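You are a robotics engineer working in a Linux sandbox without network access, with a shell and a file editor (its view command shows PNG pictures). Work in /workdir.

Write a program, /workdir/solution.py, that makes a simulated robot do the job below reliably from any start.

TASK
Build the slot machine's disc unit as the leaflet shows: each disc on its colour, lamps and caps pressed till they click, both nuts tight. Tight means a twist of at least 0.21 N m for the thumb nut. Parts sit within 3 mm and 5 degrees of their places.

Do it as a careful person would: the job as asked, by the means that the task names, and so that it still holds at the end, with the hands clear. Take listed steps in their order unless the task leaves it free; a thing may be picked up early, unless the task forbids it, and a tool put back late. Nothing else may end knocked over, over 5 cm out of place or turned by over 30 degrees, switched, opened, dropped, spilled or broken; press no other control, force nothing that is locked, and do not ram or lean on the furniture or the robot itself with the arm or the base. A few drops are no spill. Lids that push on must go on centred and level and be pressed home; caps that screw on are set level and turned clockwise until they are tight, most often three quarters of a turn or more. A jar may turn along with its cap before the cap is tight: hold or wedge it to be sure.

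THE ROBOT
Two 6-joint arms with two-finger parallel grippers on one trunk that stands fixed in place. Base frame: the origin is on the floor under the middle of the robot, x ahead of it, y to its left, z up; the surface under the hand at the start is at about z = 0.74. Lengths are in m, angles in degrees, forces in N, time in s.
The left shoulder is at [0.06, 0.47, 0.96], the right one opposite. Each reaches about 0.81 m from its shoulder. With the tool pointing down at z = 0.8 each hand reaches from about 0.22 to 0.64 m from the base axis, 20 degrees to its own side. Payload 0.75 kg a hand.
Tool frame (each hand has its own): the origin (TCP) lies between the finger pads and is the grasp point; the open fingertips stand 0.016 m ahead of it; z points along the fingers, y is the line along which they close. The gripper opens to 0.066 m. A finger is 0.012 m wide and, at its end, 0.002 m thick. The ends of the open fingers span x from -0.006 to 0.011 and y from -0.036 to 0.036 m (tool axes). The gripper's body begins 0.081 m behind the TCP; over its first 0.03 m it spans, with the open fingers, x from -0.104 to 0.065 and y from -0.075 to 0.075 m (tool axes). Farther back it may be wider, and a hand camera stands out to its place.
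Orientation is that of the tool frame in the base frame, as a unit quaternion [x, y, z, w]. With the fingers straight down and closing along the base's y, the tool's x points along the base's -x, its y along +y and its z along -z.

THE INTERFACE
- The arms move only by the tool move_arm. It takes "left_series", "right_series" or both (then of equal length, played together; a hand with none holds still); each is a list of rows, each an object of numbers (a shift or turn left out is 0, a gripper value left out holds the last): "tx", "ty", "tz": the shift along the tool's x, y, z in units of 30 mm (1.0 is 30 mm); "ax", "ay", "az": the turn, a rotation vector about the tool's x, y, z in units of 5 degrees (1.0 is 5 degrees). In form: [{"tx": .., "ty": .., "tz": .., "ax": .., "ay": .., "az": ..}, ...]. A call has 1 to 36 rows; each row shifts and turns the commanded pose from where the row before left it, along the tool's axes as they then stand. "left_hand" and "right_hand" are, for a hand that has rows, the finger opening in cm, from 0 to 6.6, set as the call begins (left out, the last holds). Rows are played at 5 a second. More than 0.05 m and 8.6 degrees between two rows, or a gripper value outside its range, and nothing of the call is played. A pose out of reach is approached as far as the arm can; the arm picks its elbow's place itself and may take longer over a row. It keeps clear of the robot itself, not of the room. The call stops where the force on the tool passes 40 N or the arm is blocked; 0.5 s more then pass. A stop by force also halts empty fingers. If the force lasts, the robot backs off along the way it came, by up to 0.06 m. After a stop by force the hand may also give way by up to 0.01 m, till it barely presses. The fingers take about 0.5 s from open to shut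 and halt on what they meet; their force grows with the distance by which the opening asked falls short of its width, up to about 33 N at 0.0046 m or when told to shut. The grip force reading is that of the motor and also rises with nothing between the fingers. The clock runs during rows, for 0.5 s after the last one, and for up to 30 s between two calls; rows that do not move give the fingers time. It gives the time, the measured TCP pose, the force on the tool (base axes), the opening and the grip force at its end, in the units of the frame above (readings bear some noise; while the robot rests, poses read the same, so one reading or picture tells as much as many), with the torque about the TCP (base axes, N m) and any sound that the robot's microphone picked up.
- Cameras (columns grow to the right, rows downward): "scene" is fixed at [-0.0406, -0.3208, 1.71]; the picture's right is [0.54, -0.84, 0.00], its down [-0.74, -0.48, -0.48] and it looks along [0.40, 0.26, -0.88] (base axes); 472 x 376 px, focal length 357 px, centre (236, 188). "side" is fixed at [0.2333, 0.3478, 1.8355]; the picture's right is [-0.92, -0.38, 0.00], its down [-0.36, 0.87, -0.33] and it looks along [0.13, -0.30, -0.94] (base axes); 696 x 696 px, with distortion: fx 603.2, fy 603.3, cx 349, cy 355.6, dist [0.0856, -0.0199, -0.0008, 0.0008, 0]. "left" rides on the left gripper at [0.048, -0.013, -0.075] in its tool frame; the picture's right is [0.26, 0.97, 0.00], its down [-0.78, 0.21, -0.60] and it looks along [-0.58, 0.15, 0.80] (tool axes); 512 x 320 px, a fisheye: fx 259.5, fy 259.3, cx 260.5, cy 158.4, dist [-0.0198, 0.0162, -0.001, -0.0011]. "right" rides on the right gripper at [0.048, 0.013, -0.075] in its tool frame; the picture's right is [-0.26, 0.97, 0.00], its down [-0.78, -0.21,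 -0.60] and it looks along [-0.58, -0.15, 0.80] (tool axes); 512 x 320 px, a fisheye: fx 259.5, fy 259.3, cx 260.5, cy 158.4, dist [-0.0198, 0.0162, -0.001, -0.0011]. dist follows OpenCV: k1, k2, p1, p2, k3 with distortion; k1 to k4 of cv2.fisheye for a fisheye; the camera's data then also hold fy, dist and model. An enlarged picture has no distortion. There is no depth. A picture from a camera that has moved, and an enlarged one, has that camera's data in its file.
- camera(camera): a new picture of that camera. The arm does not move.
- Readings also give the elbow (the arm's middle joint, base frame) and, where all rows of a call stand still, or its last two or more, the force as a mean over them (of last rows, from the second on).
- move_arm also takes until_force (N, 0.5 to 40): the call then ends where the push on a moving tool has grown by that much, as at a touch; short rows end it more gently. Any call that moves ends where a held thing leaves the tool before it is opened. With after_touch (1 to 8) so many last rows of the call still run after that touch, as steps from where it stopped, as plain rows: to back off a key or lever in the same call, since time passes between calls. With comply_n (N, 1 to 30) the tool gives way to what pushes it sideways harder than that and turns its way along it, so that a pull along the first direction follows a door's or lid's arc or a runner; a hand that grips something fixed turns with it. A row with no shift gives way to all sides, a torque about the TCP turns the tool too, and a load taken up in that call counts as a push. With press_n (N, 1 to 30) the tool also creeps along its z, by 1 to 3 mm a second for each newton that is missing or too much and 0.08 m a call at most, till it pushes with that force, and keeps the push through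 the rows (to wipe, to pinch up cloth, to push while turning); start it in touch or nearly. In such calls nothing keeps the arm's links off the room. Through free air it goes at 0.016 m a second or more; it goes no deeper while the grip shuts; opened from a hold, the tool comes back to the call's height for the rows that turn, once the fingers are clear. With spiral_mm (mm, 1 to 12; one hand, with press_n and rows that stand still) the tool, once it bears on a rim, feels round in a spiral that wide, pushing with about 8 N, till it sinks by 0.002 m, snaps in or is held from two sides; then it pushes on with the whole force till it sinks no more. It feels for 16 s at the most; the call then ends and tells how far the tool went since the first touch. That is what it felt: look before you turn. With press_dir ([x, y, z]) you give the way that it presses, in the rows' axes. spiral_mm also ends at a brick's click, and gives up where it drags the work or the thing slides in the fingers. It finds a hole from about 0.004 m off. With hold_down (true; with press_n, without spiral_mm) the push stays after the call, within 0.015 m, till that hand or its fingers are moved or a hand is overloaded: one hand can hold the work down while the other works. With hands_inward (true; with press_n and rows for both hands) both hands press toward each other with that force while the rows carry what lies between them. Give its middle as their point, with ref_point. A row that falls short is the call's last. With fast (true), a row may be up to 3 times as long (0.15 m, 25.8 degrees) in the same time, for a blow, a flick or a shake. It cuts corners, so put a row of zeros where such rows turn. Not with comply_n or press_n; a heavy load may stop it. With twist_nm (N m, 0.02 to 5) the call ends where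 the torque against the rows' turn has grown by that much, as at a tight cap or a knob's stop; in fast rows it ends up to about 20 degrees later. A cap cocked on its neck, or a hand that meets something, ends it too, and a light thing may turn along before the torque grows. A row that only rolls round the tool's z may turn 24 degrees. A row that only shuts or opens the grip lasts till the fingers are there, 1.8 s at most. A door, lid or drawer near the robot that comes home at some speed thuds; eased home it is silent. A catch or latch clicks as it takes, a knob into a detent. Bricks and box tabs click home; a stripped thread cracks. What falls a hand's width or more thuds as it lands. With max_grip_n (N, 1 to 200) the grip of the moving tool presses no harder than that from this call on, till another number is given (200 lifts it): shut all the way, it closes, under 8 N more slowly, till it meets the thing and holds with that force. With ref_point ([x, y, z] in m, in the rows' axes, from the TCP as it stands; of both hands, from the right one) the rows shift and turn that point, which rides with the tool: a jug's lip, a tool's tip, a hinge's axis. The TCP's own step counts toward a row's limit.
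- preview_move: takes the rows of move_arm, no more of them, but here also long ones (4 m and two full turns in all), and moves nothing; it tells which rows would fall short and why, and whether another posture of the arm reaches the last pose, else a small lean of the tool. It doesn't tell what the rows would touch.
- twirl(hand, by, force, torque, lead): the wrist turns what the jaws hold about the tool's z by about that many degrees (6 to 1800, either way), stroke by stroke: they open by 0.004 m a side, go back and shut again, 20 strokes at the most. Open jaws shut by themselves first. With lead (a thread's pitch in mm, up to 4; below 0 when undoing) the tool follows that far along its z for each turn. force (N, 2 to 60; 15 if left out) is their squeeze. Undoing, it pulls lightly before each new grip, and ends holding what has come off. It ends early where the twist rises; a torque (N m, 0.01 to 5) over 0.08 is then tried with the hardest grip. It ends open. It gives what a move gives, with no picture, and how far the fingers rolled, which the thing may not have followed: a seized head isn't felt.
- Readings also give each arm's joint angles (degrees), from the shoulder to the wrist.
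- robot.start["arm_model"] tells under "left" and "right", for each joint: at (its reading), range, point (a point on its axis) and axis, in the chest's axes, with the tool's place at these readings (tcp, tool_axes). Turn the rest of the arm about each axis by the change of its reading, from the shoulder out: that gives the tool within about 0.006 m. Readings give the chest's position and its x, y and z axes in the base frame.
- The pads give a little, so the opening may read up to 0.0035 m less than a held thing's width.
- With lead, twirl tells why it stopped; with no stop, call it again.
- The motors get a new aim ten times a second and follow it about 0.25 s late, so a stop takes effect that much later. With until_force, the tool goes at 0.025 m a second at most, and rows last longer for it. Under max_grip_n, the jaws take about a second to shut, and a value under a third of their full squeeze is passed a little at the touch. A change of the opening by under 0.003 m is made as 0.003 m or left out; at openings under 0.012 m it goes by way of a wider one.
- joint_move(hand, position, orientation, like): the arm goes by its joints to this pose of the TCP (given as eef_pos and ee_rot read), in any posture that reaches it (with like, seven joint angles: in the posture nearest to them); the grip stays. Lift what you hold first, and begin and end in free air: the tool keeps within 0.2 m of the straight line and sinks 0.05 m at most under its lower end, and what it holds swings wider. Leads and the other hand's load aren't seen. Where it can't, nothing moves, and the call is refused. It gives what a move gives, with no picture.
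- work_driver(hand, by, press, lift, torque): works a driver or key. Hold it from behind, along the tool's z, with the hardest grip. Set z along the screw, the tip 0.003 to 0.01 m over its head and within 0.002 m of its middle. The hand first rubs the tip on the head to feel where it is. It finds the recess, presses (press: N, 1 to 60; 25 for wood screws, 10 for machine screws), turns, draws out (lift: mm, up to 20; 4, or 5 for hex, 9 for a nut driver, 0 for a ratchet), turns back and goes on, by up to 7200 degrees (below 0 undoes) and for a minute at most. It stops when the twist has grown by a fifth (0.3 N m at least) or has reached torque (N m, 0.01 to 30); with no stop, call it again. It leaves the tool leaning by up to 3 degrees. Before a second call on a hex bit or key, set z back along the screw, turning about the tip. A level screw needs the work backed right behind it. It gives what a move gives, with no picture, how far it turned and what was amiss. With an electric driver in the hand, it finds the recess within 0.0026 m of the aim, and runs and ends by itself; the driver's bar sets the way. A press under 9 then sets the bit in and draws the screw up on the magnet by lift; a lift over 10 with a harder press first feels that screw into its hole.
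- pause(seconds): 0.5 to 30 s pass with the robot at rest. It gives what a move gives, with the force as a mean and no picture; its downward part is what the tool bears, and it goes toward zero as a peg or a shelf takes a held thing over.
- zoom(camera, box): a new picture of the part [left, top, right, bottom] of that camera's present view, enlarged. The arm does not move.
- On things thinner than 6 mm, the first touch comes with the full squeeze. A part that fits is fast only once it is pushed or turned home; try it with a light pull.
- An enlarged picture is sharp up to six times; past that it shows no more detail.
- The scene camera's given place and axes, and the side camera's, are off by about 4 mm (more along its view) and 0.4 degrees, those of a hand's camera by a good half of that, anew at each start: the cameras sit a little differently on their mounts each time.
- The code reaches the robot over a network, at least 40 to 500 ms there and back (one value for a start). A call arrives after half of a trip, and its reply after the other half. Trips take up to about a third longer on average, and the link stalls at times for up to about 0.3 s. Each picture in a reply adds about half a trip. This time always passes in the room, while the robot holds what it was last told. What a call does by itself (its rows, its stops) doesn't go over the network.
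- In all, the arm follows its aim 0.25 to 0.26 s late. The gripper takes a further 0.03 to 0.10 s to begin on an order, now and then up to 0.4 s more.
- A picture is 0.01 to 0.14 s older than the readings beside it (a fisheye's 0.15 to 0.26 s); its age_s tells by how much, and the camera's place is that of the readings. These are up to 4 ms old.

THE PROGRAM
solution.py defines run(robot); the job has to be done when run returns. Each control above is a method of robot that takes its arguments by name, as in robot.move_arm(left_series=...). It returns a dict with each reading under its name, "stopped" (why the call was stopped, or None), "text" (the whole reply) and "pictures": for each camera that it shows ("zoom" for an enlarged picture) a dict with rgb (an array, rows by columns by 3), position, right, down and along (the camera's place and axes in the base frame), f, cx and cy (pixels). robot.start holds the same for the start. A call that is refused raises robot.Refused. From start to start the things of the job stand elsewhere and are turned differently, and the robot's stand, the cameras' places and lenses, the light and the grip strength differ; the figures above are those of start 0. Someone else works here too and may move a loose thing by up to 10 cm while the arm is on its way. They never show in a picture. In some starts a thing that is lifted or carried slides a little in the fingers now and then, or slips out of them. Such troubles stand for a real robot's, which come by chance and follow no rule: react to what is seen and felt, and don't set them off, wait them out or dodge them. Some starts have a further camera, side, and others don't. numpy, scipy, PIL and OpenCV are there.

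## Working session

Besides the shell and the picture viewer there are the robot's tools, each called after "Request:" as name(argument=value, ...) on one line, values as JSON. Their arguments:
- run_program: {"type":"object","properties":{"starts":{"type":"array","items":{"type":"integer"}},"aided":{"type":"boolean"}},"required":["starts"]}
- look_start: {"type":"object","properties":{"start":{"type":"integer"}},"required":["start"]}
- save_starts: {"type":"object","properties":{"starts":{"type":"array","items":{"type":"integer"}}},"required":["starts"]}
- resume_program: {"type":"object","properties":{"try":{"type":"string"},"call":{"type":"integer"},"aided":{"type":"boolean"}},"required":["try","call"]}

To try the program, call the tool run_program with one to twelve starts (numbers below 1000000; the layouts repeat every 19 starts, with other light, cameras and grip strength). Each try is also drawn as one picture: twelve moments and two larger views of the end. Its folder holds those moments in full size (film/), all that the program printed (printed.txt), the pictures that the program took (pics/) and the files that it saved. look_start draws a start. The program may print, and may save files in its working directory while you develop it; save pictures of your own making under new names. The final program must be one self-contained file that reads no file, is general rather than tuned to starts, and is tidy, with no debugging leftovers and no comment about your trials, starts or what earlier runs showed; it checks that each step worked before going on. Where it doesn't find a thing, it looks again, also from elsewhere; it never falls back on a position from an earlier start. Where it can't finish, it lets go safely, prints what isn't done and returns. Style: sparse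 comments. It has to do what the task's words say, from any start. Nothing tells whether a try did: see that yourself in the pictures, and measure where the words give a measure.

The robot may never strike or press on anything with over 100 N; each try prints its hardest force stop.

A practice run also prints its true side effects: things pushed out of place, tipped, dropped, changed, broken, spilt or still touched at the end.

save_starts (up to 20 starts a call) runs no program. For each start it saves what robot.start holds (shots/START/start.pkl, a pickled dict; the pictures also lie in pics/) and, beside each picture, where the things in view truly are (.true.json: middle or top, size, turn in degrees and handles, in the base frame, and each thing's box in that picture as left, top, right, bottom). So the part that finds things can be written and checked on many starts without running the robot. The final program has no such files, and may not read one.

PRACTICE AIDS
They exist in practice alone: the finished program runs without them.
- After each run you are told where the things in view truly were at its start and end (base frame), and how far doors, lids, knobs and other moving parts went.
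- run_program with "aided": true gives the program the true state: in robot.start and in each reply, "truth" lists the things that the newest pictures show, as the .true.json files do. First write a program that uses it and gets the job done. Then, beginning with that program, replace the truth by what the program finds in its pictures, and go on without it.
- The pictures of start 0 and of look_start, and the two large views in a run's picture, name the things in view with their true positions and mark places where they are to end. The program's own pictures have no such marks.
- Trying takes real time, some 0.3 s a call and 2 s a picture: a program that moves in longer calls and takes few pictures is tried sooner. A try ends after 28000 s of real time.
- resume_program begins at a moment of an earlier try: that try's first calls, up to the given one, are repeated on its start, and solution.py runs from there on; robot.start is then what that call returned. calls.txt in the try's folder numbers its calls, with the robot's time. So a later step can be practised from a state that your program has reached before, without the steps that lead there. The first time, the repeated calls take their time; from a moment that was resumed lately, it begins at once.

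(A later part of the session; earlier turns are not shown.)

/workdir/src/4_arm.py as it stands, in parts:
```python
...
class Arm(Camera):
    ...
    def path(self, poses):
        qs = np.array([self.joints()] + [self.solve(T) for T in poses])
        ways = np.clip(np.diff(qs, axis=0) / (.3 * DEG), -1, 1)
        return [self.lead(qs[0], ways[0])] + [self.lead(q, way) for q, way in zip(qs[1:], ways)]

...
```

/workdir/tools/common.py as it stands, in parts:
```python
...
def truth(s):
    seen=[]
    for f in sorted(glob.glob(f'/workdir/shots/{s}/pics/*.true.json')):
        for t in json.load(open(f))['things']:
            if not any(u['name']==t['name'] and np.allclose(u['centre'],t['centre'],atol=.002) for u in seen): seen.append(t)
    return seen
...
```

```bash
cd /workdir && cat src/5_find.py src/6_plan.py src/dev.py tools/common.py tools/surv.py
```

```text
# ---------------------------------------------------------------- finding things

COLOURS = 'red', 'green', 'blue'
HUES = {'red': (0, 14), 'spacer': (25, 12), 'nut': (49, 13), 'green': (130, 40), 'blue': (224, 20)}
LOOKOUTS = ((.3, .36, -15), (.27, .08, -15), (.42, .38, 0), (.24, .46, -20), (.42, .2, 0), (.24, .26, -20),
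            (.42, .54, 0))


def coloured(rgb, name):
    hue, saturation, value = cv2.split(cv2.cvtColor(rgb / 255, cv2.COLOR_RGB2HSV))
    if name == 'lamp':
        return (saturation < .3) & (value > .5)
    if name == 'cap':
        return (saturation < .4) & (value < .55)
    middle, width = HUES[name]
    return (saturation > .3) & (np.abs((hue - middle + 180) % 360 - 180) < width)


def share_coloured(view, points, name):
    uv = view.pixels(points)[None]
    return (coloured(view.sample(uv), name) & view.inside(uv)).mean()


def likely_poses(view, kind):
    """Lays the picture flat at the height of a kind's rim, and seeks that outline in it."""
    cell = .003 if kind.radius > .03 else .0015
    X, Y = np.meshgrid(np.arange(.15, .85, cell), np.arange(-.7, .7, cell))
    uv = view.pixels(np.dstack([X, Y, 0 * X + kind.ground + kind.rim]))
    flat = view.sample(uv)
    A, B = (g * view.inside(uv) for g in grain(flat))
    oblong = kind in (CHASSIS, BAR)
    shape = kind.shape if oblong else Shape().circle(0, 0, kind.rim / MM, kind.radius / MM)
    P, D = (np.vstack(v) for v in zip(*[c[:2] for c in shape.curves if abs(c[0][0, 2] - kind.rim) < .002]))
    half = int(kind.radius / cell) + 3
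    score, yaws = np.zeros(X.shape, np.float32), np.zeros(X.shape)
    for yaw in np.arange(0, {CHASSIS: 360, BAR: 180}.get(kind, 1), 2) * DEG:
        i, j = np.rint(P @ rz(yaw).T / cell + half).astype(int).T[:2]
        kernels = np.zeros((2, 2 * half + 1, 2 * half + 1), np.float32)
        angle = 2 * (heading(D.T) + yaw) + np.pi
        kernels[:, j, i] = np.cos(angle), np.sin(angle)
        here = (cv2.filter2D(A, -1, kernels[0]) + cv2.filter2D(B, -1, kernels[1])) / (kernels ** 2).sum()
        yaws[here > score] = yaw
        score = np.maximum(score, here)
    if not oblong:
        tinted = np.any([coloured(flat, name) for name in (COLOURS if kind is DISC else [kind.name])], 0)
        score *= np.sqrt(cv2.GaussianBlur(tinted.astype(np.float32), (0, 0), .4 * kind.radius / cell))
    for _ in range(kind.count + 2):
        at = np.unravel_index(score.argmax(), X.shape)
        if score[at] < {CHASSIS: .25, BAR: .45, DISC: .4}.get(kind, .55):
            break
        yield pose(rz(yaws[at]), (X[at], Y[at], kind.ground))
        score[np.hypot(X - X[at], Y - Y[at]) < min(2 * kind.radius, .06)] = 0


class Finder:
    """Seeks the things whose places aren't known, from one viewpoint after another."""

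    def __init__(self, world, arms):
        self.world, self.arms = world, arms
        self.cameras = [Camera(world, name) for name in ('scene', 'side') if name in world.robot.start['pictures']]
        self.missing = [Thing(world, kind, colour=COLOURS[i] if kind is DISC else None)
                        for kind in (CHASSIS, BAR, DISC, LAMP, CAP, SPACER, NUT) for i in range(kind.count)]

    def lose(self, thing):
        if thing in self.world.things:
            self.world.things.remove(thing)
            self.missing.append(thing)

    def fixed_views(self):
        for arm in self.arms:
            arm.retire()
        for camera, y in product(self.cameras, (0, -.36, .36)):
            yield camera.look_at(np.array([.44, y, TRAY_Z]), .32)

    def hand_views(self, lookouts):
        for (x, y, tilt), arm in product(lookouts, self.arms):
            arm.other.retire()
            arm.travel(tool_at(np.array([x, y * arm.sign, .98]), 0, tilt * DEG), opening=WIDE)
            yield arm.picture()

    def seek(self, wanted):
        near, far = self.hand_views(LOOKOUTS[:3]), self.fixed_views()
        views = chain(*((far, near) if wanted[0].kind is CHASSIS else (near, far)), self.hand_views(LOOKOUTS[3:]))
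        for view in views:
            for kind in dict.fromkeys(thing.kind for thing in wanted if thing in self.missing):
                self.scan(view, kind)
            if not set(wanted) & set(self.missing):
                break

    def scan(self, view, kind):
        for T in likely_poses(view, kind):
            wanted = {thing.colour: thing for thing in self.missing if thing.kind is kind}
            top = apply(T, ring(min(kind.radius, .05), kind.rim))
            hidden = view.camera.hides(apply(inv(view.pose()), top)).mean() > .3
            taken = any(thing.distance(top) == 0 for thing in self.world.things
                        if thing.kind not in (BAR, REST) and not thing.parent)
            if wanted and not hidden and not taken:
                close = view.camera.look_at(top.mean(0), kind.radius + .025)
                any(self.confirm(close, thing, T) for thing in wanted.values())

    def confirm(self, view, thing, T):
        kind = thing.kind
        oblong = kind in (CHASSIS, BAR)
        thing.reset(T, sigmas((20, 20, .3 if kind.radius > .03 else 3), (.1, .1, 2 if oblong else .01)))
        fit = self.world.match(view, thing)
        if fit.score < .65 or fit.count < (150 if oblong else 16) or norm(fit.x[:3]) > .02:
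            return False
        top = apply(view.pose() @ fit.M, ring(.75 * min(kind.radius, .012), kind.height))
        if not oblong and share_coloured(view, top, thing.colour or kind.name) < .4:
            return False
        self.world.accept(fit)
        self.missing.remove(thing)
        self.world.things.append(thing)
        return True


# ---------------------------------------------------------------- choosing grips

TILTS = np.arange(-35, 46, 5) * DEG
HAND_OVER = 16
FINGER_POINTS = np.vstack([np.linspace(a, b, 5) for line in (
    [(8.3, 2.8, 16), (12.3, 11.6, -4), (24.4, 13, -40), (32, 23, -47), (26, 29, -59), (25, 35, -75)],
    [(3.5, 2.8, 16), (3.5, 11.6, -4), (3.5, 13, -40), (3, 29, -59)],
    [(-1.4, 2.8, 16), (-6, 11.6, -4), (-17, 13, -40), (-20, 29, -59), (-20, 35, -75)],
    [(8.3, 0, 16), (18, 2.5, -12), (32, 4.5, -49)],
    [(-1.4, 0, 16), (-12, 2.5, -12), (-22, 5.7, -42), (-30, 7, -70)]) for a, b in zip(line, line[1:])]) * MM
BODY_POINTS = np.array([*product((-104, -60, -20, 20), range(-75, 76, 15), [-81]),
                        *product([66], range(-36, 37, 9), [-62, -80])]) * MM


def strain(arm, T):
    """How awkward a pose is for the arm."""
    stretch = arm.stretch(T)
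    if stretch > .592:
        return np.inf
    q = arm.solve(T)
    if (q < LOWEST).any() or (q > HIGHEST).any():
        return np.inf
    excess = (stretch - .54) / .015, (.25 - stretch) / .02, (35 - q[4] / DEG) / 8, (np.pi - lean(T)) / (20 * DEG)
    return (np.maximum(excess, 0) ** 2).sum()


def room(world, points, but=None):
    middle = points.mean(0)
    return min([STAND.distance(points) - .003] + [
        thing.distance(points) for thing in world.things
        if thing is not but and norm((thing.place() - middle)[:2]) < thing.kind.radius + .15])


def crowding(arm, T, opening, but):
    """How near the opened hand comes to anything."""
    finger = FINGER_POINTS + (0, opening / 2, 0)
    points = apply(T, np.vstack([finger, finger * (1, -1, 1), BODY_POINTS]))
    gap = min(room(arm.world, points + UP * .004, but), points[:, 2].min() - TABLE_Z + .004)
    return (max(.008 - gap, 0) / .0018) ** 2 if gap > .001 else np.inf


def best_yaw(arm, part, foot, tilt, spare=.018):
    """Cost and yaw of the best grip with that tilt on a part that stands at foot."""
    point, bearing = foot + UP * part.kind.hold, arm.bearing(foot)
    best = np.inf, bearing
    for cost, yaw in sorted((strain(arm, tool_at(point, bearing + a, tilt)) + a * a, bearing + a)
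                            for a in np.arange(-105, 106, 15) * DEG):
        if cost < best[0]:
            best = min(best, (cost + crowding(arm, tool_at(point, yaw, tilt), part.kind.width + spare, part), yaw))
    return best


def best_span(arm, foot, tilt):
    """Cost and half angle of the best stroke with that tilt on a nut."""
    return min((max(strain(arm, tool_at(foot + UP * NUT.hold, arm.bearing(foot) + a, tilt)) for a in (-span, 0, span))
                + 12 / span + abs(tilt) / DEG / 2, span) for span in np.array([150, 90, 60, 40]) * DEG)


def grip_costs(arms, cost):
    return {(arm, tilt): cost(arm, tilt)[0] for arm, tilt in product(arms, TILTS)}


def best_grip(take, give):
    grip = min(take, key=lambda key: take[key] + give[key])
    return SimpleNamespace(cost=take[grip] + give[grip], arm=grip[0], tilt=grip[1], shelf=None)


def route(arms, parts, give, shelves):
    """The best part to take, and its grip; it goes by way of a shelf where no one grip serves."""
    def costs_at(part, foot):
        return grip_costs(arms, lambda arm, tilt: best_yaw(arm, part, foot, tilt))

    takes = {part: costs_at(part, part.place()) for part in parts}
    plans = [(part, best_grip(take, give)) for part, take in takes.items()]
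    if min(plan.cost for _, plan in plans) > HAND_OVER:
        for shelf in shelves:
            there = costs_at(parts[0], shelf)
            for part, take in takes.items():
                plan = best_grip(take, there)
                plan.cost, plan.shelf = plan.cost + HAND_OVER + best_grip(there, give).cost, shelf
                plans.append((part, plan))
    part, plan = min(plans, key=lambda item: item[1].cost)
    if plan.cost == np.inf:
        raise Failed(f'no grip brings the {part} to its place')
    return part, plan




import pickle, time, traceback
np.set_printoptions(precision=1, suppress=True, linewidth=200)
U = np.array([1e3] * 3 + [57.3] * 3)
DEV = SimpleNamespace(n=0, calls=[], fits={}, world=None)
class Spy:
    def __init__(s, robot): s.r = robot; s.start = robot.start; s.Refused = robot.Refused
    def __getattr__(s, name):
        def call(**k):
            try: r = getattr(s.r, name)(**k)
            except s.Refused as e: print('REFUSED', name, e); raise
            DEV.n += 1
            DEV.truth = r.get('truth') or getattr(DEV, 'truth', None)
            odd = {a: b for a, b in r.items() if b and a not in ('text', 't', 'pictures', 'truth', 'taken') and not a.startswith(('left_', 'right_', 'chest')) and 'joints allow' not in a and 'times; it has' not in a and 'stops so far' not in a}
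            if odd: log('ODD', name, odd)
            if name != 'zoom': DEV.calls.append((DEV.n, name, k, {a: b for a, b in r.items() if a not in ('pictures', 'text', 'truth')}))
            return r
        return call
def log(*a): print('#%d t%.0f' % (DEV.n, DEV.calls[-1][3].get('t', 0) if DEV.calls else 0), *a, file=open('log.txt', 'a'))
_match = World.match
def match(self, view, thing, doubt=None, blocked=True):
    f = _match(self, view, thing, doubt, blocked)
    if f.count:
        log('   fit', view.n, thing, '%.2f n%d s%.1f' % (f.score, f.count, f.surprise), f.x * U)
        if not hasattr(view, 'drawn'): view.drawn = np.ascontiguousarray((255 * (view.rgb[..., ::-1] / 255.) ** .8).astype(np.uint8))
        for p, g in zip(f.uv, f.good): cv2.circle(view.drawn, tuple(int(v) for v in np.rint(p.clip(-999, 999) * 8)), 4, (0, 255, 0) if g else (0, 0, 255), -1, cv2.LINE_AA, 3)
        cv2.imwrite('v%04d.jpg' % view.n, view.drawn)
    else: log('   fit', view.n, thing, 'nothing', f.total)
    return f
World.match = match
_view = View.__init__
def view_init(self, *a): _view(self, *a); self.n = DEV.n
View.__init__ = view_init
_approach = approach
def approach(goals, *a, **k):
    n = DEV.n; ok = _approach(goals, *a, **k)
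    log('   approach', (DEV.n - n) // 3, ok, *[(apply(arm.pose(), p) - apply(T, p)) * 1e3 for arm, (T, p) in goals.items()])
    return ok
if 'run' in globals():
    _run = run
    def run(robot):
        t = time.process_time()
        try: _run(Spy(robot))
        finally:
            pickle.dump(DEV.calls, open('calls.pkl', 'wb')); log('cpu', time.process_time() - t)
import json,pickle,glob,numpy as np,cv2
def truth(s):
    seen=[]
    for f in sorted(glob.glob(f'/workdir/shots/{s}/pics/*.true.json')):
        for t in json.load(open(f))['things']:
            if not any(u['name']==t['name'] and np.allclose(u['centre'],t['centre'],atol=.002) for u in seen): seen.append(t)
    return seen
def start(s): return pickle.load(open(f'/workdir/shots/{s}/start.pkl','rb'))
def grid(ims,n,size=None):
    ims=[cv2.resize(i,size,interpolation=cv2.INTER_AREA) if size else i for i in ims]
    h=max(i.shape[0] for i in ims); w=max(i.shape[1] for i in ims)
    ims=[np.pad(i,((0,h-i.shape[0]),(0,w-i.shape[1]),(0,0))) for i in ims]
    while len(ims)%n: ims.append(np.zeros_like(ims[0]))
    return np.vstack([np.hstack(ims[i:i+n]) for i in range(0,len(ims),n)])
import sys; sys.path[:0]=['/workdir/tools','/workdir']
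from common import *
from solution import *
class Fake:
    def __init__(s, start): s.start = start
def load(run):
    out, st = pickle.load(open(f'/workdir/runs/{run}/views.pkl','rb'))
    w = World(Fake(st)); cams = {'left': Arm(w,'left'), 'right': Arm(w,'right'), 'scene': Camera(w,'scene')}
    vs = []
    for cam, key, p, tr in out:
        p = dict(p); p['rgb'] = cv2.imdecode(p['rgb'], 1); vs.append(View(cams[cam], p))
    return w, vs
```

```bash
cd /workdir && cat src/7_job.py
```

```text
# ---------------------------------------------------------------- the job

BAR_SEAT, BAR_GRIP_X, PITCH = 28.9, .176, 1.25 * MM
IN_HAND, SLID = sigmas(.7, (1.5, 1.5, 0)), sigmas(3, (8, 8, 0))
NUDGED, PUSHED = sigmas((.5, .5, 0), (0, 0, .1)), sigmas((5, 5, 0), (0, 0, 1.5))
# Twists in N m beyond the wrist's own friction.
TWIST_BITES, TWIST_ENOUGH, TWIST_WANTED = .14, .25, .32


class Seat:
    """Where a part belongs: over a peg at x, y that ends at top, with its foot at z (mm on the chassis)."""

    def __init__(self, kind, x, y, top, z):
        self.kind, self.x, self.y, self.top, self.z = kind, x, y, top, z
        self.part, self.colour, self.clicked, self.idle_twists = None, None, False, []

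    def __str__(self):
        return f'the {self.kind.name} at {self.x:+} mm along the chassis'


class Job:
    def __init__(self, robot):
        self.world = World(robot)
        self.arms = left, right = Arm(self.world, 'left'), Arm(self.world, 'right')
        left.other, right.other = right, left
        self.finder = Finder(self.world, self.arms)
        self.chassis, self.bar = self.finder.missing[:2]
        self.rest = Thing(self.world, REST)
        self.vacated = []
        self.seats = [Seat(kind, x, y, top, z) for kind, xs, y, top, z in (
            (LAMP, AXLE_X, PIN_Y, PIN_TOP, 2.2), (DISC, AXLE_X, AXLE_Y, AXLE_TOP, 11.3),
            (CAP, AXLE_X, AXLE_Y, AXLE_TOP, 40.8), (SPACER, (-STUD_X, STUD_X), PIN_Y, STUD_TOP, .7),
            (BAR, [0], PIN_Y, STUD_TOP, BAR_SEAT), (NUT, (-STUD_X, STUD_X), PIN_Y, STUD_TOP, 35.1)) for x in xs]

    def attempt(self, step, *arguments):
        for _ in range(4):
            try:
                step(*arguments)
                return True
            except (Failed, self.world.robot.Refused) as trouble:
                print('Trouble:', trouble)
                self.free_hands()
        return False

    def free_hands(self):
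        for arm in self.arms:
            try:
                if arm.load and arm.holds():
                    arm.lift(.04)
                    self.set_down(arm, self.vacated[-1])
            except (Failed, self.world.robot.Refused):
                pass
            if arm.load:
                self.finder.lose(arm.load)
                arm.grip(arm.load.kind.width + .012)
                arm.load = None
            arm.retire()

    # ------------------------------------------------------------ looking

    def survey(self):
        for arm in self.arms:
            arm.jump(arm.solve(arm.home))
        self.need([self.chassis])
        votes = sum(self.calibrate(arm) for arm in self.arms)
        order = max(permutations(range(3)), key=lambda p: votes[range(3), p].sum())
        if np.median(votes[range(3), order]) < .3:
            self.finder.lose(self.chassis)
            raise Failed('the colours round the axles are unclear')
        for seat, i in zip([seat for seat in self.seats if seat.kind is DISC], order):
            seat.colour = COLOURS[i]
        self.finder.seek(list(self.finder.missing))
        self.need([self.bar])
        self.rest.reset(self.bar.pose(), sigmas(1, .1))
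        self.world.things.append(self.rest)

    def calibrate(self, arm):
        """Learns the arm's errors from its fingers and the chassis; gives the colours seen at the axles."""
        arm.other.retire()
        for opening in (.03, WIDE):
            arm.grip(opening)
            arm.fingers.kind.shape = finger_shape(arm['grip_width'])
            self.world.see(arm.zoom((256, 120), 200), arm.fingers, blocked=False)
        side = arm.sign * np.sign(self.chassis.pose()[1, 0])
        votes = []
        for x, spin, tilt in ((130, 0, .15), (110, .7, .3), (60, .3, .25), (140, -.3, .1)):
            point = self.point(side * x, 0, 98 if votes else 148) - (.02, 0, 0)
            arm.travel(arm.in_reach(tool_at(point, arm.bearing(point), tilt) @ pose(rz(spin * arm.sign)), .575))
            view = arm.glance()
            if self.world.see(view, self.chassis, score=.7, count=150):
                votes.append([[share_coloured(view, self.point(x, AXLE_Y, 1) + ring(.0115, 0), colour)
                               for colour in COLOURS] for x in AXLE_X])
            if len(votes) == 2:
                return np.sum(votes, 0)
        self.finder.lose(self.chassis)
        raise Failed(f'the {arm.name} camera does not make out the chassis')

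    def need(self, things):
        """Those of the things whose places are known, after a search if there are none."""
        if not set(things) & set(self.world.things):
            self.finder.seek(things)
        found = [thing for thing in things if thing in self.world.things]
        if not found:
            raise Failed(f'no {things[0]} is to be seen')
        return found

    def point(self, x, y, z):
        return apply(self.chassis.pose(), np.array([x, y, z]) * MM)

    def height(self, point):
        return apply(inv(self.chassis.pose()), point)[2] / MM

    def see_loose(self, view, part, doubt=NUDGED):
        if not any(self.world.see(view, part, d) for d in (doubt, PUSHED)):
            self.finder.lose(part)
            raise Failed(f'the {part} is not where it was')

    def see_load(self, arm, side=None):
        part = arm.load
        view = arm.glance(side or {DISC: 320, BAR: 260}.get(part.kind, 220))
        spin = sigmas(0, (0, 0, part.kind is BAR))
        if not (arm.holds() and any(self.world.see(view, part, doubt + spin) for doubt in (IN_HAND, SLID))):
            raise Failed(f'the {part} has slipped')
        return view

    def see_chassis(self, view):
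        """Fits the chassis and the large parts on it; false if the picture gainsays its place."""
        found = any(self.world.see(view, self.chassis, doubt, score, count)
                    for doubt, score, count in ((NUDGED, .55, 25), (PUSHED, .75, 80)))
        for part in self.world.all(DISC) + self.world.all(BAR):
            if part.parent is self.chassis:
                found |= self.world.see(view, part, sigmas(.15, (.2, .2, 0)) if part.kind is DISC else None, count=50)
        return found

    def see_seated(self, arm, seat, highest):
        """Checks that the part is on its peg; gives how high it stands over its seat (mm)."""
        part, view = seat.part, arm.glance(320 if seat.kind is DISC else 220)
        self.see_chassis(view)
        seen = any(self.world.see(view, part, doubt) for doubt in (IN_HAND / 2, SLID))
        x, y, z = part.local()[:3, 3] / MM - (seat.x, seat.y, seat.z)
        if not seen or np.hypot(x, y) > 4 or z > highest:
            seat.part = None
            self.finder.lose(part)
            raise Failed(f'{seat} is not on its peg')
        return z

    # ------------------------------------------------------------ one part, one hand

    def shelves(self, kind):
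        """Free level spots on which a part can change hands."""
        spots = list(self.vacated)
        if self.bar in self.world.things and not self.bar.parent:
            spots += [apply(self.bar.pose(), (x, 0, BAR.height)) for x in (-.15, -.07, -.04, .04, .07, .15)]
        for x in np.linspace(-.1, .1, 5):
            near = apply(self.rest.pose(), (x, 0, 0))
            far = apply(self.chassis.pose(), apply(inv(self.chassis.pose()), near).clip((-.2, -.065, 0), (.2, .065, 0)))
            spots.append(np.r_[(.55 * near + .45 * far)[:2], TABLE_Z])
        rim = ring(kind.radius, .012)
        return [spot for spot in spots if room(self.world, spot + rim) > .011 and STAND.distance(spot + rim) > .02]

    def fetch(self, seat):
        """Gets a fitting part into a hand that can bring it to the seat."""
        mounted = [other.part for other in self.seats]
        parts = self.need([thing for thing in self.world.things + self.finder.missing
                           if thing.kind is seat.kind and thing.colour == seat.colour and thing not in mounted])
        foot = self.point(seat.x, seat.y, seat.z)
        give = grip_costs(self.arms, lambda arm, tilt: best_span(arm, foot, tilt) if seat.kind is NUT
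                          else best_yaw(arm, parts[0], foot, tilt, .012))
        part, plan = route(self.arms, parts, give, self.shelves(seat.kind))
        if plan.shelf is not None:
            self.pick(plan.arm, part, plan.tilt)
            self.set_down(plan.arm, plan.shelf)
            part, plan = route(self.arms, [part], give, [])
        self.pick(plan.arm, part, plan.tilt)
        return plan.arm

    def pick(self, arm, part, tilt):
        kind, yaw = part.kind, best_yaw(arm, part, part.place(), tilt)[1]
        pad = AXIS_PAD if kind is NUT and tilt == 0 else PAD

        def grip():
            return tool_at(part.place() + UP * kind.hold, yaw, tilt, pad)

        arm.other.retire()
        arm.travel(arm.in_reach(raised(grip(), .04)), opening=kind.width + .018)
        self.see_loose(arm.look_at(part.place(), kind.radius + .025), part)
        for _ in range(2):
            approach({arm: (grip(), pad)}, kind.height - kind.hold + .008, .0012, 3)
            arm.relax()
            self.see_loose(arm.look_at(part.place() + UP * kind.hold, kind.radius + .02), part)
            if arm.miss(grip(), pad) < .002:
                break
        else:
            raise Failed(f'the hand does not get to the {part}')
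        if part.place()[2] < REST_Z:
            self.vacated.append(part.place())
        self.close_on(arm, part)
        arm.tilt = tilt
        arm.lift(.04)
        if not arm.holds():
            raise Failed(f'the {part} has slipped')

    def close_on(self, arm, part, force=200):
        arm.grip(0, 8, 6)
        arm.grip(0, force, 3)
        arm.load = part
        part.attach(arm, IN_HAND)
        if not arm.holds():
            raise Failed(f'the fingers missed the {part}')

    def let_go(self, arm, parent):
        part, arm.load = arm.load, None
        part.attach(parent, IN_HAND)
        arm.relax()
        arm.grip(part.kind.width + .012)

    def carrying(self, arm, foot, yaw):
        """The tool pose that has the load upright at foot, and that foot in the tool."""
        held = arm.load.local()
        R = tool_at(foot, yaw, arm.tilt)[:3, :3]
        R = swing(R @ held[:3, 2], self.chassis.pose()[:3, 2]) @ R
        return pose(R, foot - R @ held[:3, 3]), held[:3, 3]

    def set_down(self, arm, spot):
        part = arm.load
        yaw = best_yaw(arm, part, spot, arm.tilt)[1]
        on_bar = spot[2] > REST_Z
        local = apply(inv(self.bar.pose()), spot)
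        arm.travel(arm.in_reach(self.carrying(arm, spot + UP * .05, yaw)[0]))
        view = self.see_load(arm, 320)
        if on_bar:
            self.see_loose(view, self.bar)
            spot = apply(self.bar.pose(), local)
        approach({arm: self.carrying(arm, spot + UP * .003, yaw)}, .01, .002, 2)
        self.see_load(arm)
        sink({arm: part.place()[2] - spot[2] + .002})
        self.let_go(arm, None)
        part.reset(pose(p=(*part.place()[:2], spot[2])), sigmas(1, (.2, .2, .01)))
        arm.lift(.04)

    def thread(self, arm, seat):
        """Lowers the load over the seat's peg, as far as a light push takes it."""
        part, foot = arm.load, self.point(seat.x, seat.y, seat.z)
        yaw = arm.bearing(foot) + .6 if seat.kind is NUT else best_yaw(arm, part, foot, arm.tilt, .012)[1]

        def goal(z):
            return self.carrying(arm, self.point(seat.x, seat.y, z), yaw)

        arm.travel(arm.in_reach(goal(AXLE_TOP + 20)[0]))
        if not self.see_chassis(self.see_load(arm, 320)):
            self.finder.lose(self.chassis)
            raise Failed('the chassis is not where it was')
        for i in range(6):
            approach({arm: goal(seat.top + 2)}, .01, .0005, 4)
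            self.see_chassis(self.see_load(arm))
            if arm.miss(*goal(seat.top + 2)) < .0008 + .0002 * i:
                sink({arm: (self.height(part.place()) - seat.top + 4) * MM})
                if self.height(part.place()) < seat.top - 2:
                    break
        else:
            raise Failed(f'{seat} does not go over its peg')
        self.lower({arm: part.place()}, seat.top - 4 if seat.kind is NUT else seat.z)

    def lower(self, feet, z):
        depths = {arm: (self.height(foot) - z + 2.5) * MM for arm, foot in feet.items()}
        n = int(max(depths.values()) / .013) + 1
        for _ in range(n):
            sink({arm: depth / n for arm, depth in depths.items()})

    def press(self, arm, forces, done):
        for force in forces:
            if done() or self.world.do('move_arm', **{arm.name + '_series': [{}] * 9}, press_n=force,
                                       press_dir=(-arm.pose()[2, :3]).tolist())['stopped']:
                break
        return done()

    def push_home(self, seat):
        """Presses on top of the part with the shut fingertips."""
        part, clicks = seat.part, self.world.clicks
        top = part.place() + UP * part.kind.height
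        costs = grip_costs(self.arms, lambda arm, tilt: best_yaw(arm, part, top, tilt))
        arm, tilt = min(costs, key=costs.get)
        tip = np.array([3.5 + np.clip(tilt / DEG / 2, -4.5, 4.5), 0, 16]) * MM
        T = tool_at(top + UP * .003, best_yaw(arm, part, top, tilt)[1], tilt, tip)
        arm.other.retire()
        arm.travel(arm.in_reach(raised(T, .03)))
        arm.grip(0 if seat.kind in (LAMP, CAP) else .012)
        self.see_seated(arm, seat, 50)
        approach({arm: (T, tip)}, .008, .0007, 4)
        self.lower({arm: part.place() + UP * .003}, seat.z)
        seat.clicked = self.press(arm, (14, 19, 24, 28, 30), lambda: self.world.clicks > clicks)
        arm.relax()
        arm.lift(.03)
        arm.grip(part.kind.width + .012)
        return arm

    def mount(self, seat):
        self.need([self.chassis])
        if seat.kind is BAR:
            return self.mount_bar(seat)
        if seat.kind is NUT:
            return self.mount_nut(seat)
        snaps = seat.kind in (LAMP, CAP)
        if seat.part:
            arm = self.push_home(seat)
            snaps = False
        else:
            arm, clicks = self.fetch(seat), self.world.clicks
            self.thread(arm, seat)
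            seat.part = arm.load
            seat.clicked = self.press(arm, (13, 18, 23, 27), lambda: self.world.clicks > clicks if snaps
                                      else self.height(seat.part.place()) < seat.z + 1.5)
            self.let_go(arm, self.chassis)
            arm.lift(.03)
        proud = self.see_seated(arm, seat, seat.top - seat.z - 1)
        if proud > (1.6 if seat.clicked else 1) or snaps and not seat.clicked:
            raise Failed(f'{seat} is not home yet')

    # ------------------------------------------------------------ the bar, with both hands

    def bar_on_studs(self, z, flip):
        return self.chassis.pose() @ pose(rz(flip), np.array([0, PIN_Y, z]) * MM)

    def bar_grip(self, arm, flip):
        """The tool's pose on the bar, and the hole at its end; the hand leans where it lacks room."""
        end = arm.sign * np.sign(self.bar.pose()[1, 0])
        point = np.array([end * BAR_GRIP_X, 0, BAR.hold])
        costs = []
        for tilt, roll in product(np.arange(-10, 31, 10) * DEG, np.arange(-24, 25, 3) * DEG):
            pad = PAD - UP * abs(roll) * .003
            G = about(point, turn((roll, 0, 0))) @ tool_at(point, np.pi * (end > 0), tilt, pad)
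            costs.append((sum(strain(arm, B @ G) + crowding(arm, B @ G, BAR.width + .009, self.bar) + 10 * roll ** 2
                              for B in (self.bar.pose(), self.bar_on_studs(BAR_SEAT, flip))), G))
        cost, G = min(costs, key=lambda item: item[0])
        if cost == np.inf:
            raise Failed(f'the {arm.name} hand has no grip on the bar')
        return G, np.array([end * STUD_X * MM, 0, 0])

    def mount_bar(self, seat):
        bar, = self.need([self.bar])
        flip = np.pi * (bar.pose()[:3, 0] @ self.chassis.pose()[:3, 0] < 0)
        grips, holes = ({arm: value for arm, value in zip(self.arms, values)}
                        for values in zip(*[self.bar_grip(arm, flip) for arm in self.arms]))
        for arm, G in grips.items():
            arm.travel(raised(bar.pose() @ G, .04), opening=BAR.width + .009)
            self.see_loose(arm.glance(), bar, PUSHED / 2)
        for arm, G in grips.items():
            approach({arm: (raised(bar.pose() @ G, .012), PAD)}, .01, .001, 4)
            self.see_loose(arm.glance(), bar)
        for arm, G in grips.items():
            sink({arm: (arm.pose() - bar.pose() @ G)[2, 3]})
            arm.relax()
        for force, rest in ((8, 6), (200, 3)):
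            play({arm: [] for arm in self.arms}, rest, left_hand=0, right_hand=0, max_grip_n=force)
        origin = bar.pose()
        self.finder.lose(bar)
        for arm in self.arms:
            arm.load = Thing(self.world, BAR)
            arm.load.reset(inv(arm.pose()) @ origin, sigmas(.7, 1), arm)
        try:
            self.thread_bar(origin, holes, flip)
            bar.reset(inv(self.chassis.pose()) @ self.bar_on_studs(BAR_SEAT, flip), sigmas(1, .3), self.chassis)
        except Failed:
            self.carry_bar(self.arms[0].load.pose(), origin)
            raise
        finally:
            for arm in self.arms:
                arm.load = None
                arm.relax()
            play({arm: [] for arm in self.arms}, 4, left_hand=4.5, right_hand=4.5)
            for arm in self.arms:
                arm.lift(.04)
            self.finder.missing.remove(bar)
            self.world.things.append(bar)
        for arm in self.arms:
            view = arm.glance()
            self.see_loose(view, bar)
            self.see_chassis(view)
        if max(norm(apply(bar.pose() - self.bar_on_studs(BAR_SEAT, flip), hole)) for hole in holes.values()) > .0025:
            raise Failed('the bar does not lie on the spacers')
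        seat.part = bar

    def carry_bar(self, start, goal):
        high = [raised(B, .857 - B[2, 3]) for B in (start, goal)]
        way = [blend(start, high[0], .3), *[blend(*high, share) for share in np.linspace(0, 1, 9)], goal]
        play({arm: arm.path([B @ inv(arm.load.local()) for B in way]) for arm in self.arms})

    def thread_bar(self, origin, holes, flip):
        def look():
            found = []
            for arm in self.arms:
                view = self.see_load(arm)
                self.world.things.append(arm.load)
                found.append(self.see_chassis(view))
                self.world.things.pop()
            return any(found)

        def feet():
            return {arm: apply(arm.load.pose(), hole) for arm, hole in holes.items()}

        def goals():
            return {arm: (self.bar_on_studs(STUD_TOP + 2.5, flip) @ inv(arm.load.local()),
                          apply(arm.load.local(), hole)) for arm, hole in holes.items()}

        self.carry_bar(origin, self.bar_on_studs(66, flip))
        if not look():
            self.finder.lose(self.chassis)
            raise Failed('the chassis is not where it was')
        for i in range(6):
            for arm in self.arms:
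                arm.jump(arm.aim)
            approach(goals(), .01, .0009, 3)
            look()
            if all(arm.miss(*goal) < .0012 + .0003 * i for arm, goal in goals().items()):
                sink({arm: (self.height(foot) - STUD_TOP + 4.5) * MM for arm, foot in feet().items()})
                if max(map(self.height, feet().values())) < STUD_TOP - 2:
                    return self.lower(feet(), BAR_SEAT)
        raise Failed('the bar does not go over the studs')

    # ------------------------------------------------------------ the nuts

    def mount_nut(self, seat):
        foot = self.point(seat.x, seat.y, seat.z)
        costs = grip_costs(self.arms, lambda arm, tilt: best_span(arm, foot, tilt))
        arm, tilt = min(costs, key=costs.get)
        span = best_span(arm, foot, tilt)[1]
        if seat.part:
            arm.other.retire()
            arm.travel(arm.in_reach(tool_at(foot + UP * .045, arm.bearing(foot), tilt)), opening=NUT.width + .012)
        else:
            arm = self.fetch(seat)
            self.thread(arm, seat)
            seat.part = arm.load
            self.wind(arm, seat, .6 + best_span(arm, foot, arm.tilt)[1])
        heights = []
        while True:
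            heights.append(self.see_seated(arm, seat, 10))
            remaining = heights[-1] * MM / PITCH * 2 * np.pi
            if remaining < 120 * DEG:
                return self.tighten(arm, seat, tilt, min(span, 75 * DEG))
            if len(heights) > 4 and heights[-1] > heights[-5] - .4:
                raise Failed(f'{seat} does not run down')
            by = min(2 * span, remaining - 60 * DEG)
            self.regrip(arm, seat.part, by / 2, tilt, AXIS_PAD, 15)
            self.wind(arm, seat, by)

    def regrip(self, arm, nut, back, tilt, pad, force):
        G = tool_at(nut.place() + UP * NUT.hold, arm.bearing(nut.place()) + back, tilt, pad)
        arm.jump(arm.lead(arm.solve(raised(arm.pose(), .016)), -WAY))
        approach({arm: (G, pad)}, .012, .0008, 4)
        arm.relax()
        self.close_on(arm, nut, force)

    def screwing(self, arm, angles):
        """The commands that turn the held nut clockwise by these angles."""
        T, axis = arm.pose(), arm.load.place()
        return [arm.aim - arm.joints() + arm.solve(raised(about(axis, rz(-a)) @ T, -a / 2 / np.pi * PITCH))
                for a in angles]

    def wind(self, arm, seat, by):
        commands = self.screwing(arm, np.linspace(0, by, int(by / (7.5 * DEG)) + 2)[1:])
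        for half in np.array_split(commands, 2):
            if not play({arm: half}, 0):
                break
            seat.idle_twists.append(arm.twist())
        self.leave_nut(arm, seat)

    def leave_nut(self, arm, seat):
        z = np.clip(self.height(seat.part.place()), seat.z, seat.top)
        self.let_go(arm, self.chassis)
        seat.part.reset(pose(p=np.array([seat.x, seat.y, z]) * MM), sigmas((.3, .3, 1), .3), self.chassis)
        self.world.loosen(self.chassis.slots, 2 * NUDGED)

    def tighten(self, arm, seat, tilt, span):
        """Turns in small steps till the twist is high enough, with a new grip when the pads slip."""
        idle, most, bites = np.median(seat.idle_twists), 0, 0
        for _ in range(10):
            self.regrip(arm, seat.part, span, tilt, PAD, 200)
            if bites >= 3:
                self.world.do('move_arm', **{arm.name + '_series': [{'az': 4}]}, ref_point=PAD.tolist(), fast=True)
                arm.relax()
            twists, biting = [0], 0
            for q in self.screwing(arm, np.arange(4.5 * DEG, 2 * span, 4.5 * DEG)):
                arm.jump(q)
                twists.append(arm.twist() - idle)
                felt = np.mean(twists[-2:])
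                most = max(most, felt)
                biting += biting > 0 or felt > TWIST_BITES
                if biting > 3 or most > TWIST_WANTED or not arm.holds():
                    break
            bites += biting > 0
            self.leave_nut(arm, seat)
            proud = self.see_seated(arm, seat, 10)
            if most > TWIST_WANTED or bites >= 5:
                break
        if most < TWIST_ENOUGH or proud > 1:
            raise Failed(f'{seat} is not tight')
        arm.lift(.03)


def run(robot):
    job = Job(robot)
    left = list(job.seats)
    if job.attempt(job.survey):
        while left and job.attempt(job.mount, left[0]):
            left.pop(0)
    job.free_hands()
    print('Not done: ' + '; '.join(map(str, left)) if left else 'The disc unit is built.')
```

View /workdir/start0/pics/000_side.png

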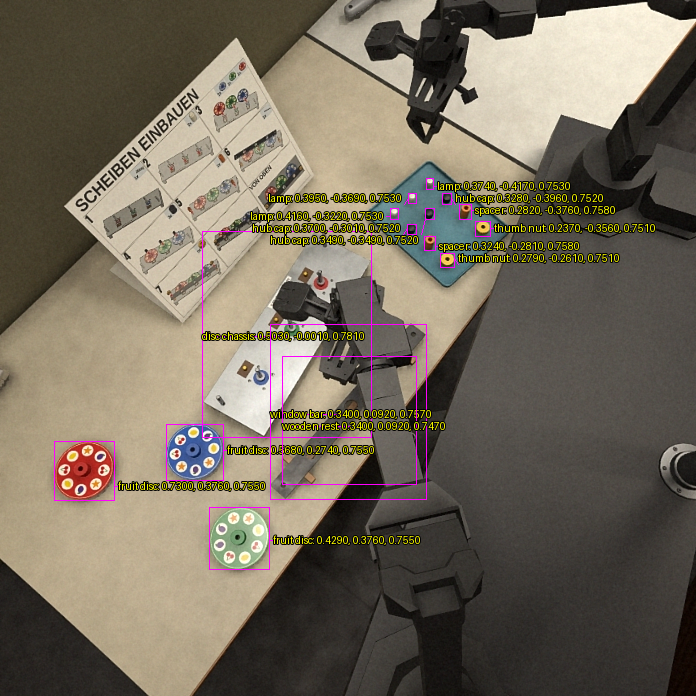

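```bash
cd /workdir && python3 - <<'E'
import sys; sys.path[:0]=['tools']
from common import *
for t in truth(0): print({k:v for k,v in t.items() if k!='box'})
E
ls runs | tail -5; head -5 runs/019_start100/calls.txt; ls runs/019_start100
```

```text
{'name': 'disc chassis', 'centre': [0.503, -0.001, 0.781], 'size': [0.4, 0.13, 0.083], 'yaw': 83.0, 'tilt': 0, 'foot_top_z': [0.74, 0.823]}
{'name': 'fruit disc', 'centre': [0.73, 0.376, 0.755], 'size': [0.1, 0.1, 0.03], 'yaw': 157.0, 'tilt': 0, 'foot_top_z': [0.74, 0.77]}
{'name': 'fruit disc', 'centre': [0.429, 0.376, 0.755], 'size': [0.1, 0.1, 0.03], 'yaw': 133.0, 'tilt': 0, 'foot_top_z': [0.74, 0.77]}
{'name': 'fruit disc', 'centre': [0.568, 0.274, 0.755], 'size': [0.1, 0.1, 0.03], 'yaw': 166.0, 'tilt': 0, 'foot_top_z': [0.74, 0.77]}
{'name': 'window bar', 'centre': [0.34, 0.092, 0.757], 'size': [0.4, 0.036, 0.006], 'yaw': -107.0, 'tilt': 0, 'foot_top_z': [0.754, 0.76]}
{'name': 'spacer', 'centre': [0.324, -0.281, 0.758], 'size': [0.018, 0.018, 0.028], 'yaw': -114.0, 'tilt': 0, 'foot_top_z': [0.744, 0.772]}
{'name': 'spacer', 'centre': [0.282, -0.376, 0.758], 'size': [0.018, 0.018, 0.028], 'yaw': -114.0, 'tilt': 0, 'foot_top_z': [0.744, 0.772]}
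{'name': 'lamp', 'centre': [0.416, -0.322, 0.753], 'size': [0.015, 0.015, 0.018], 'yaw': -114.0, 'tilt': 0, 'foot_top_z': [0.744, 0.762]}
{'name': 'hub cap', 'centre': [0.37, -0.301, 0.752], 'size': [0.017, 0.017, 0.016], 'yaw': -114.0, 'tilt': 0, 'foot_top_z': [0.744, 0.76]}
{'name': 'lamp', 'centre': [0.395, -0.369, 0.753], 'size': [0.015, 0.015, 0.018], 'yaw': -114.0, 'tilt': 0, 'foot_top_z': [0.744, 0.762]}
{'name': 'hub cap', 'centre': [0.349, -0.349, 0.752], 'size': [0.017, 0.017, 0.016], 'yaw': -114.0, 'tilt': 0, 'foot_top_z': [0.744, 0.76]}
{'name': 'lamp', 'centre': [0.374, -0.417, 0.753], 'size': [0.015, 0.015, 0.018], 'yaw': -114.0, 'tilt': 0, 'foot_top_z': [0.744, 0.762]}
{'name': 'hub cap', 'centre': [0.328, -0.396, 0.752], 'size': [0.017, 0.017, 0.016], 'yaw': -114.0, 'tilt': 0, 'foot_top_z': [0.744, 0.76]}
{'name': 'thumb nut', 'centre': [0.279, -0.261, 0.751], 'size': [0.028, 0.028, 0.015], 'yaw': -114.0, 'tilt': 0, 'foot_top_z': [0.744, 0.759]}
{'name': 'thumb nut', 'centre': [0.237, -0.356, 0.751], 'size': [0.028, 0.028, 0.015], 'yaw': -114.0, 'tilt': 0, 'foot_top_z': [0.744, 0.759]}
{'name': 'wooden rest', 'centre': [0.34, 0.092, 0.747], 'size': [0.302, 0.07, 0.014], 'yaw': -107.0, 'tilt': 0, 'foot_top_z': [0.74, 0.754]}
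019_start103
019_start106
019_start107
019_start110
019_start113
1 1.9 s joint_move
2 3.8 s joint_move
3 6.2 s move_arm
4 6.6 s camera
5 9.6 s move_arm
calls.txt
film
film.png
pics
printed.txt
solution.py
views.pkl
```

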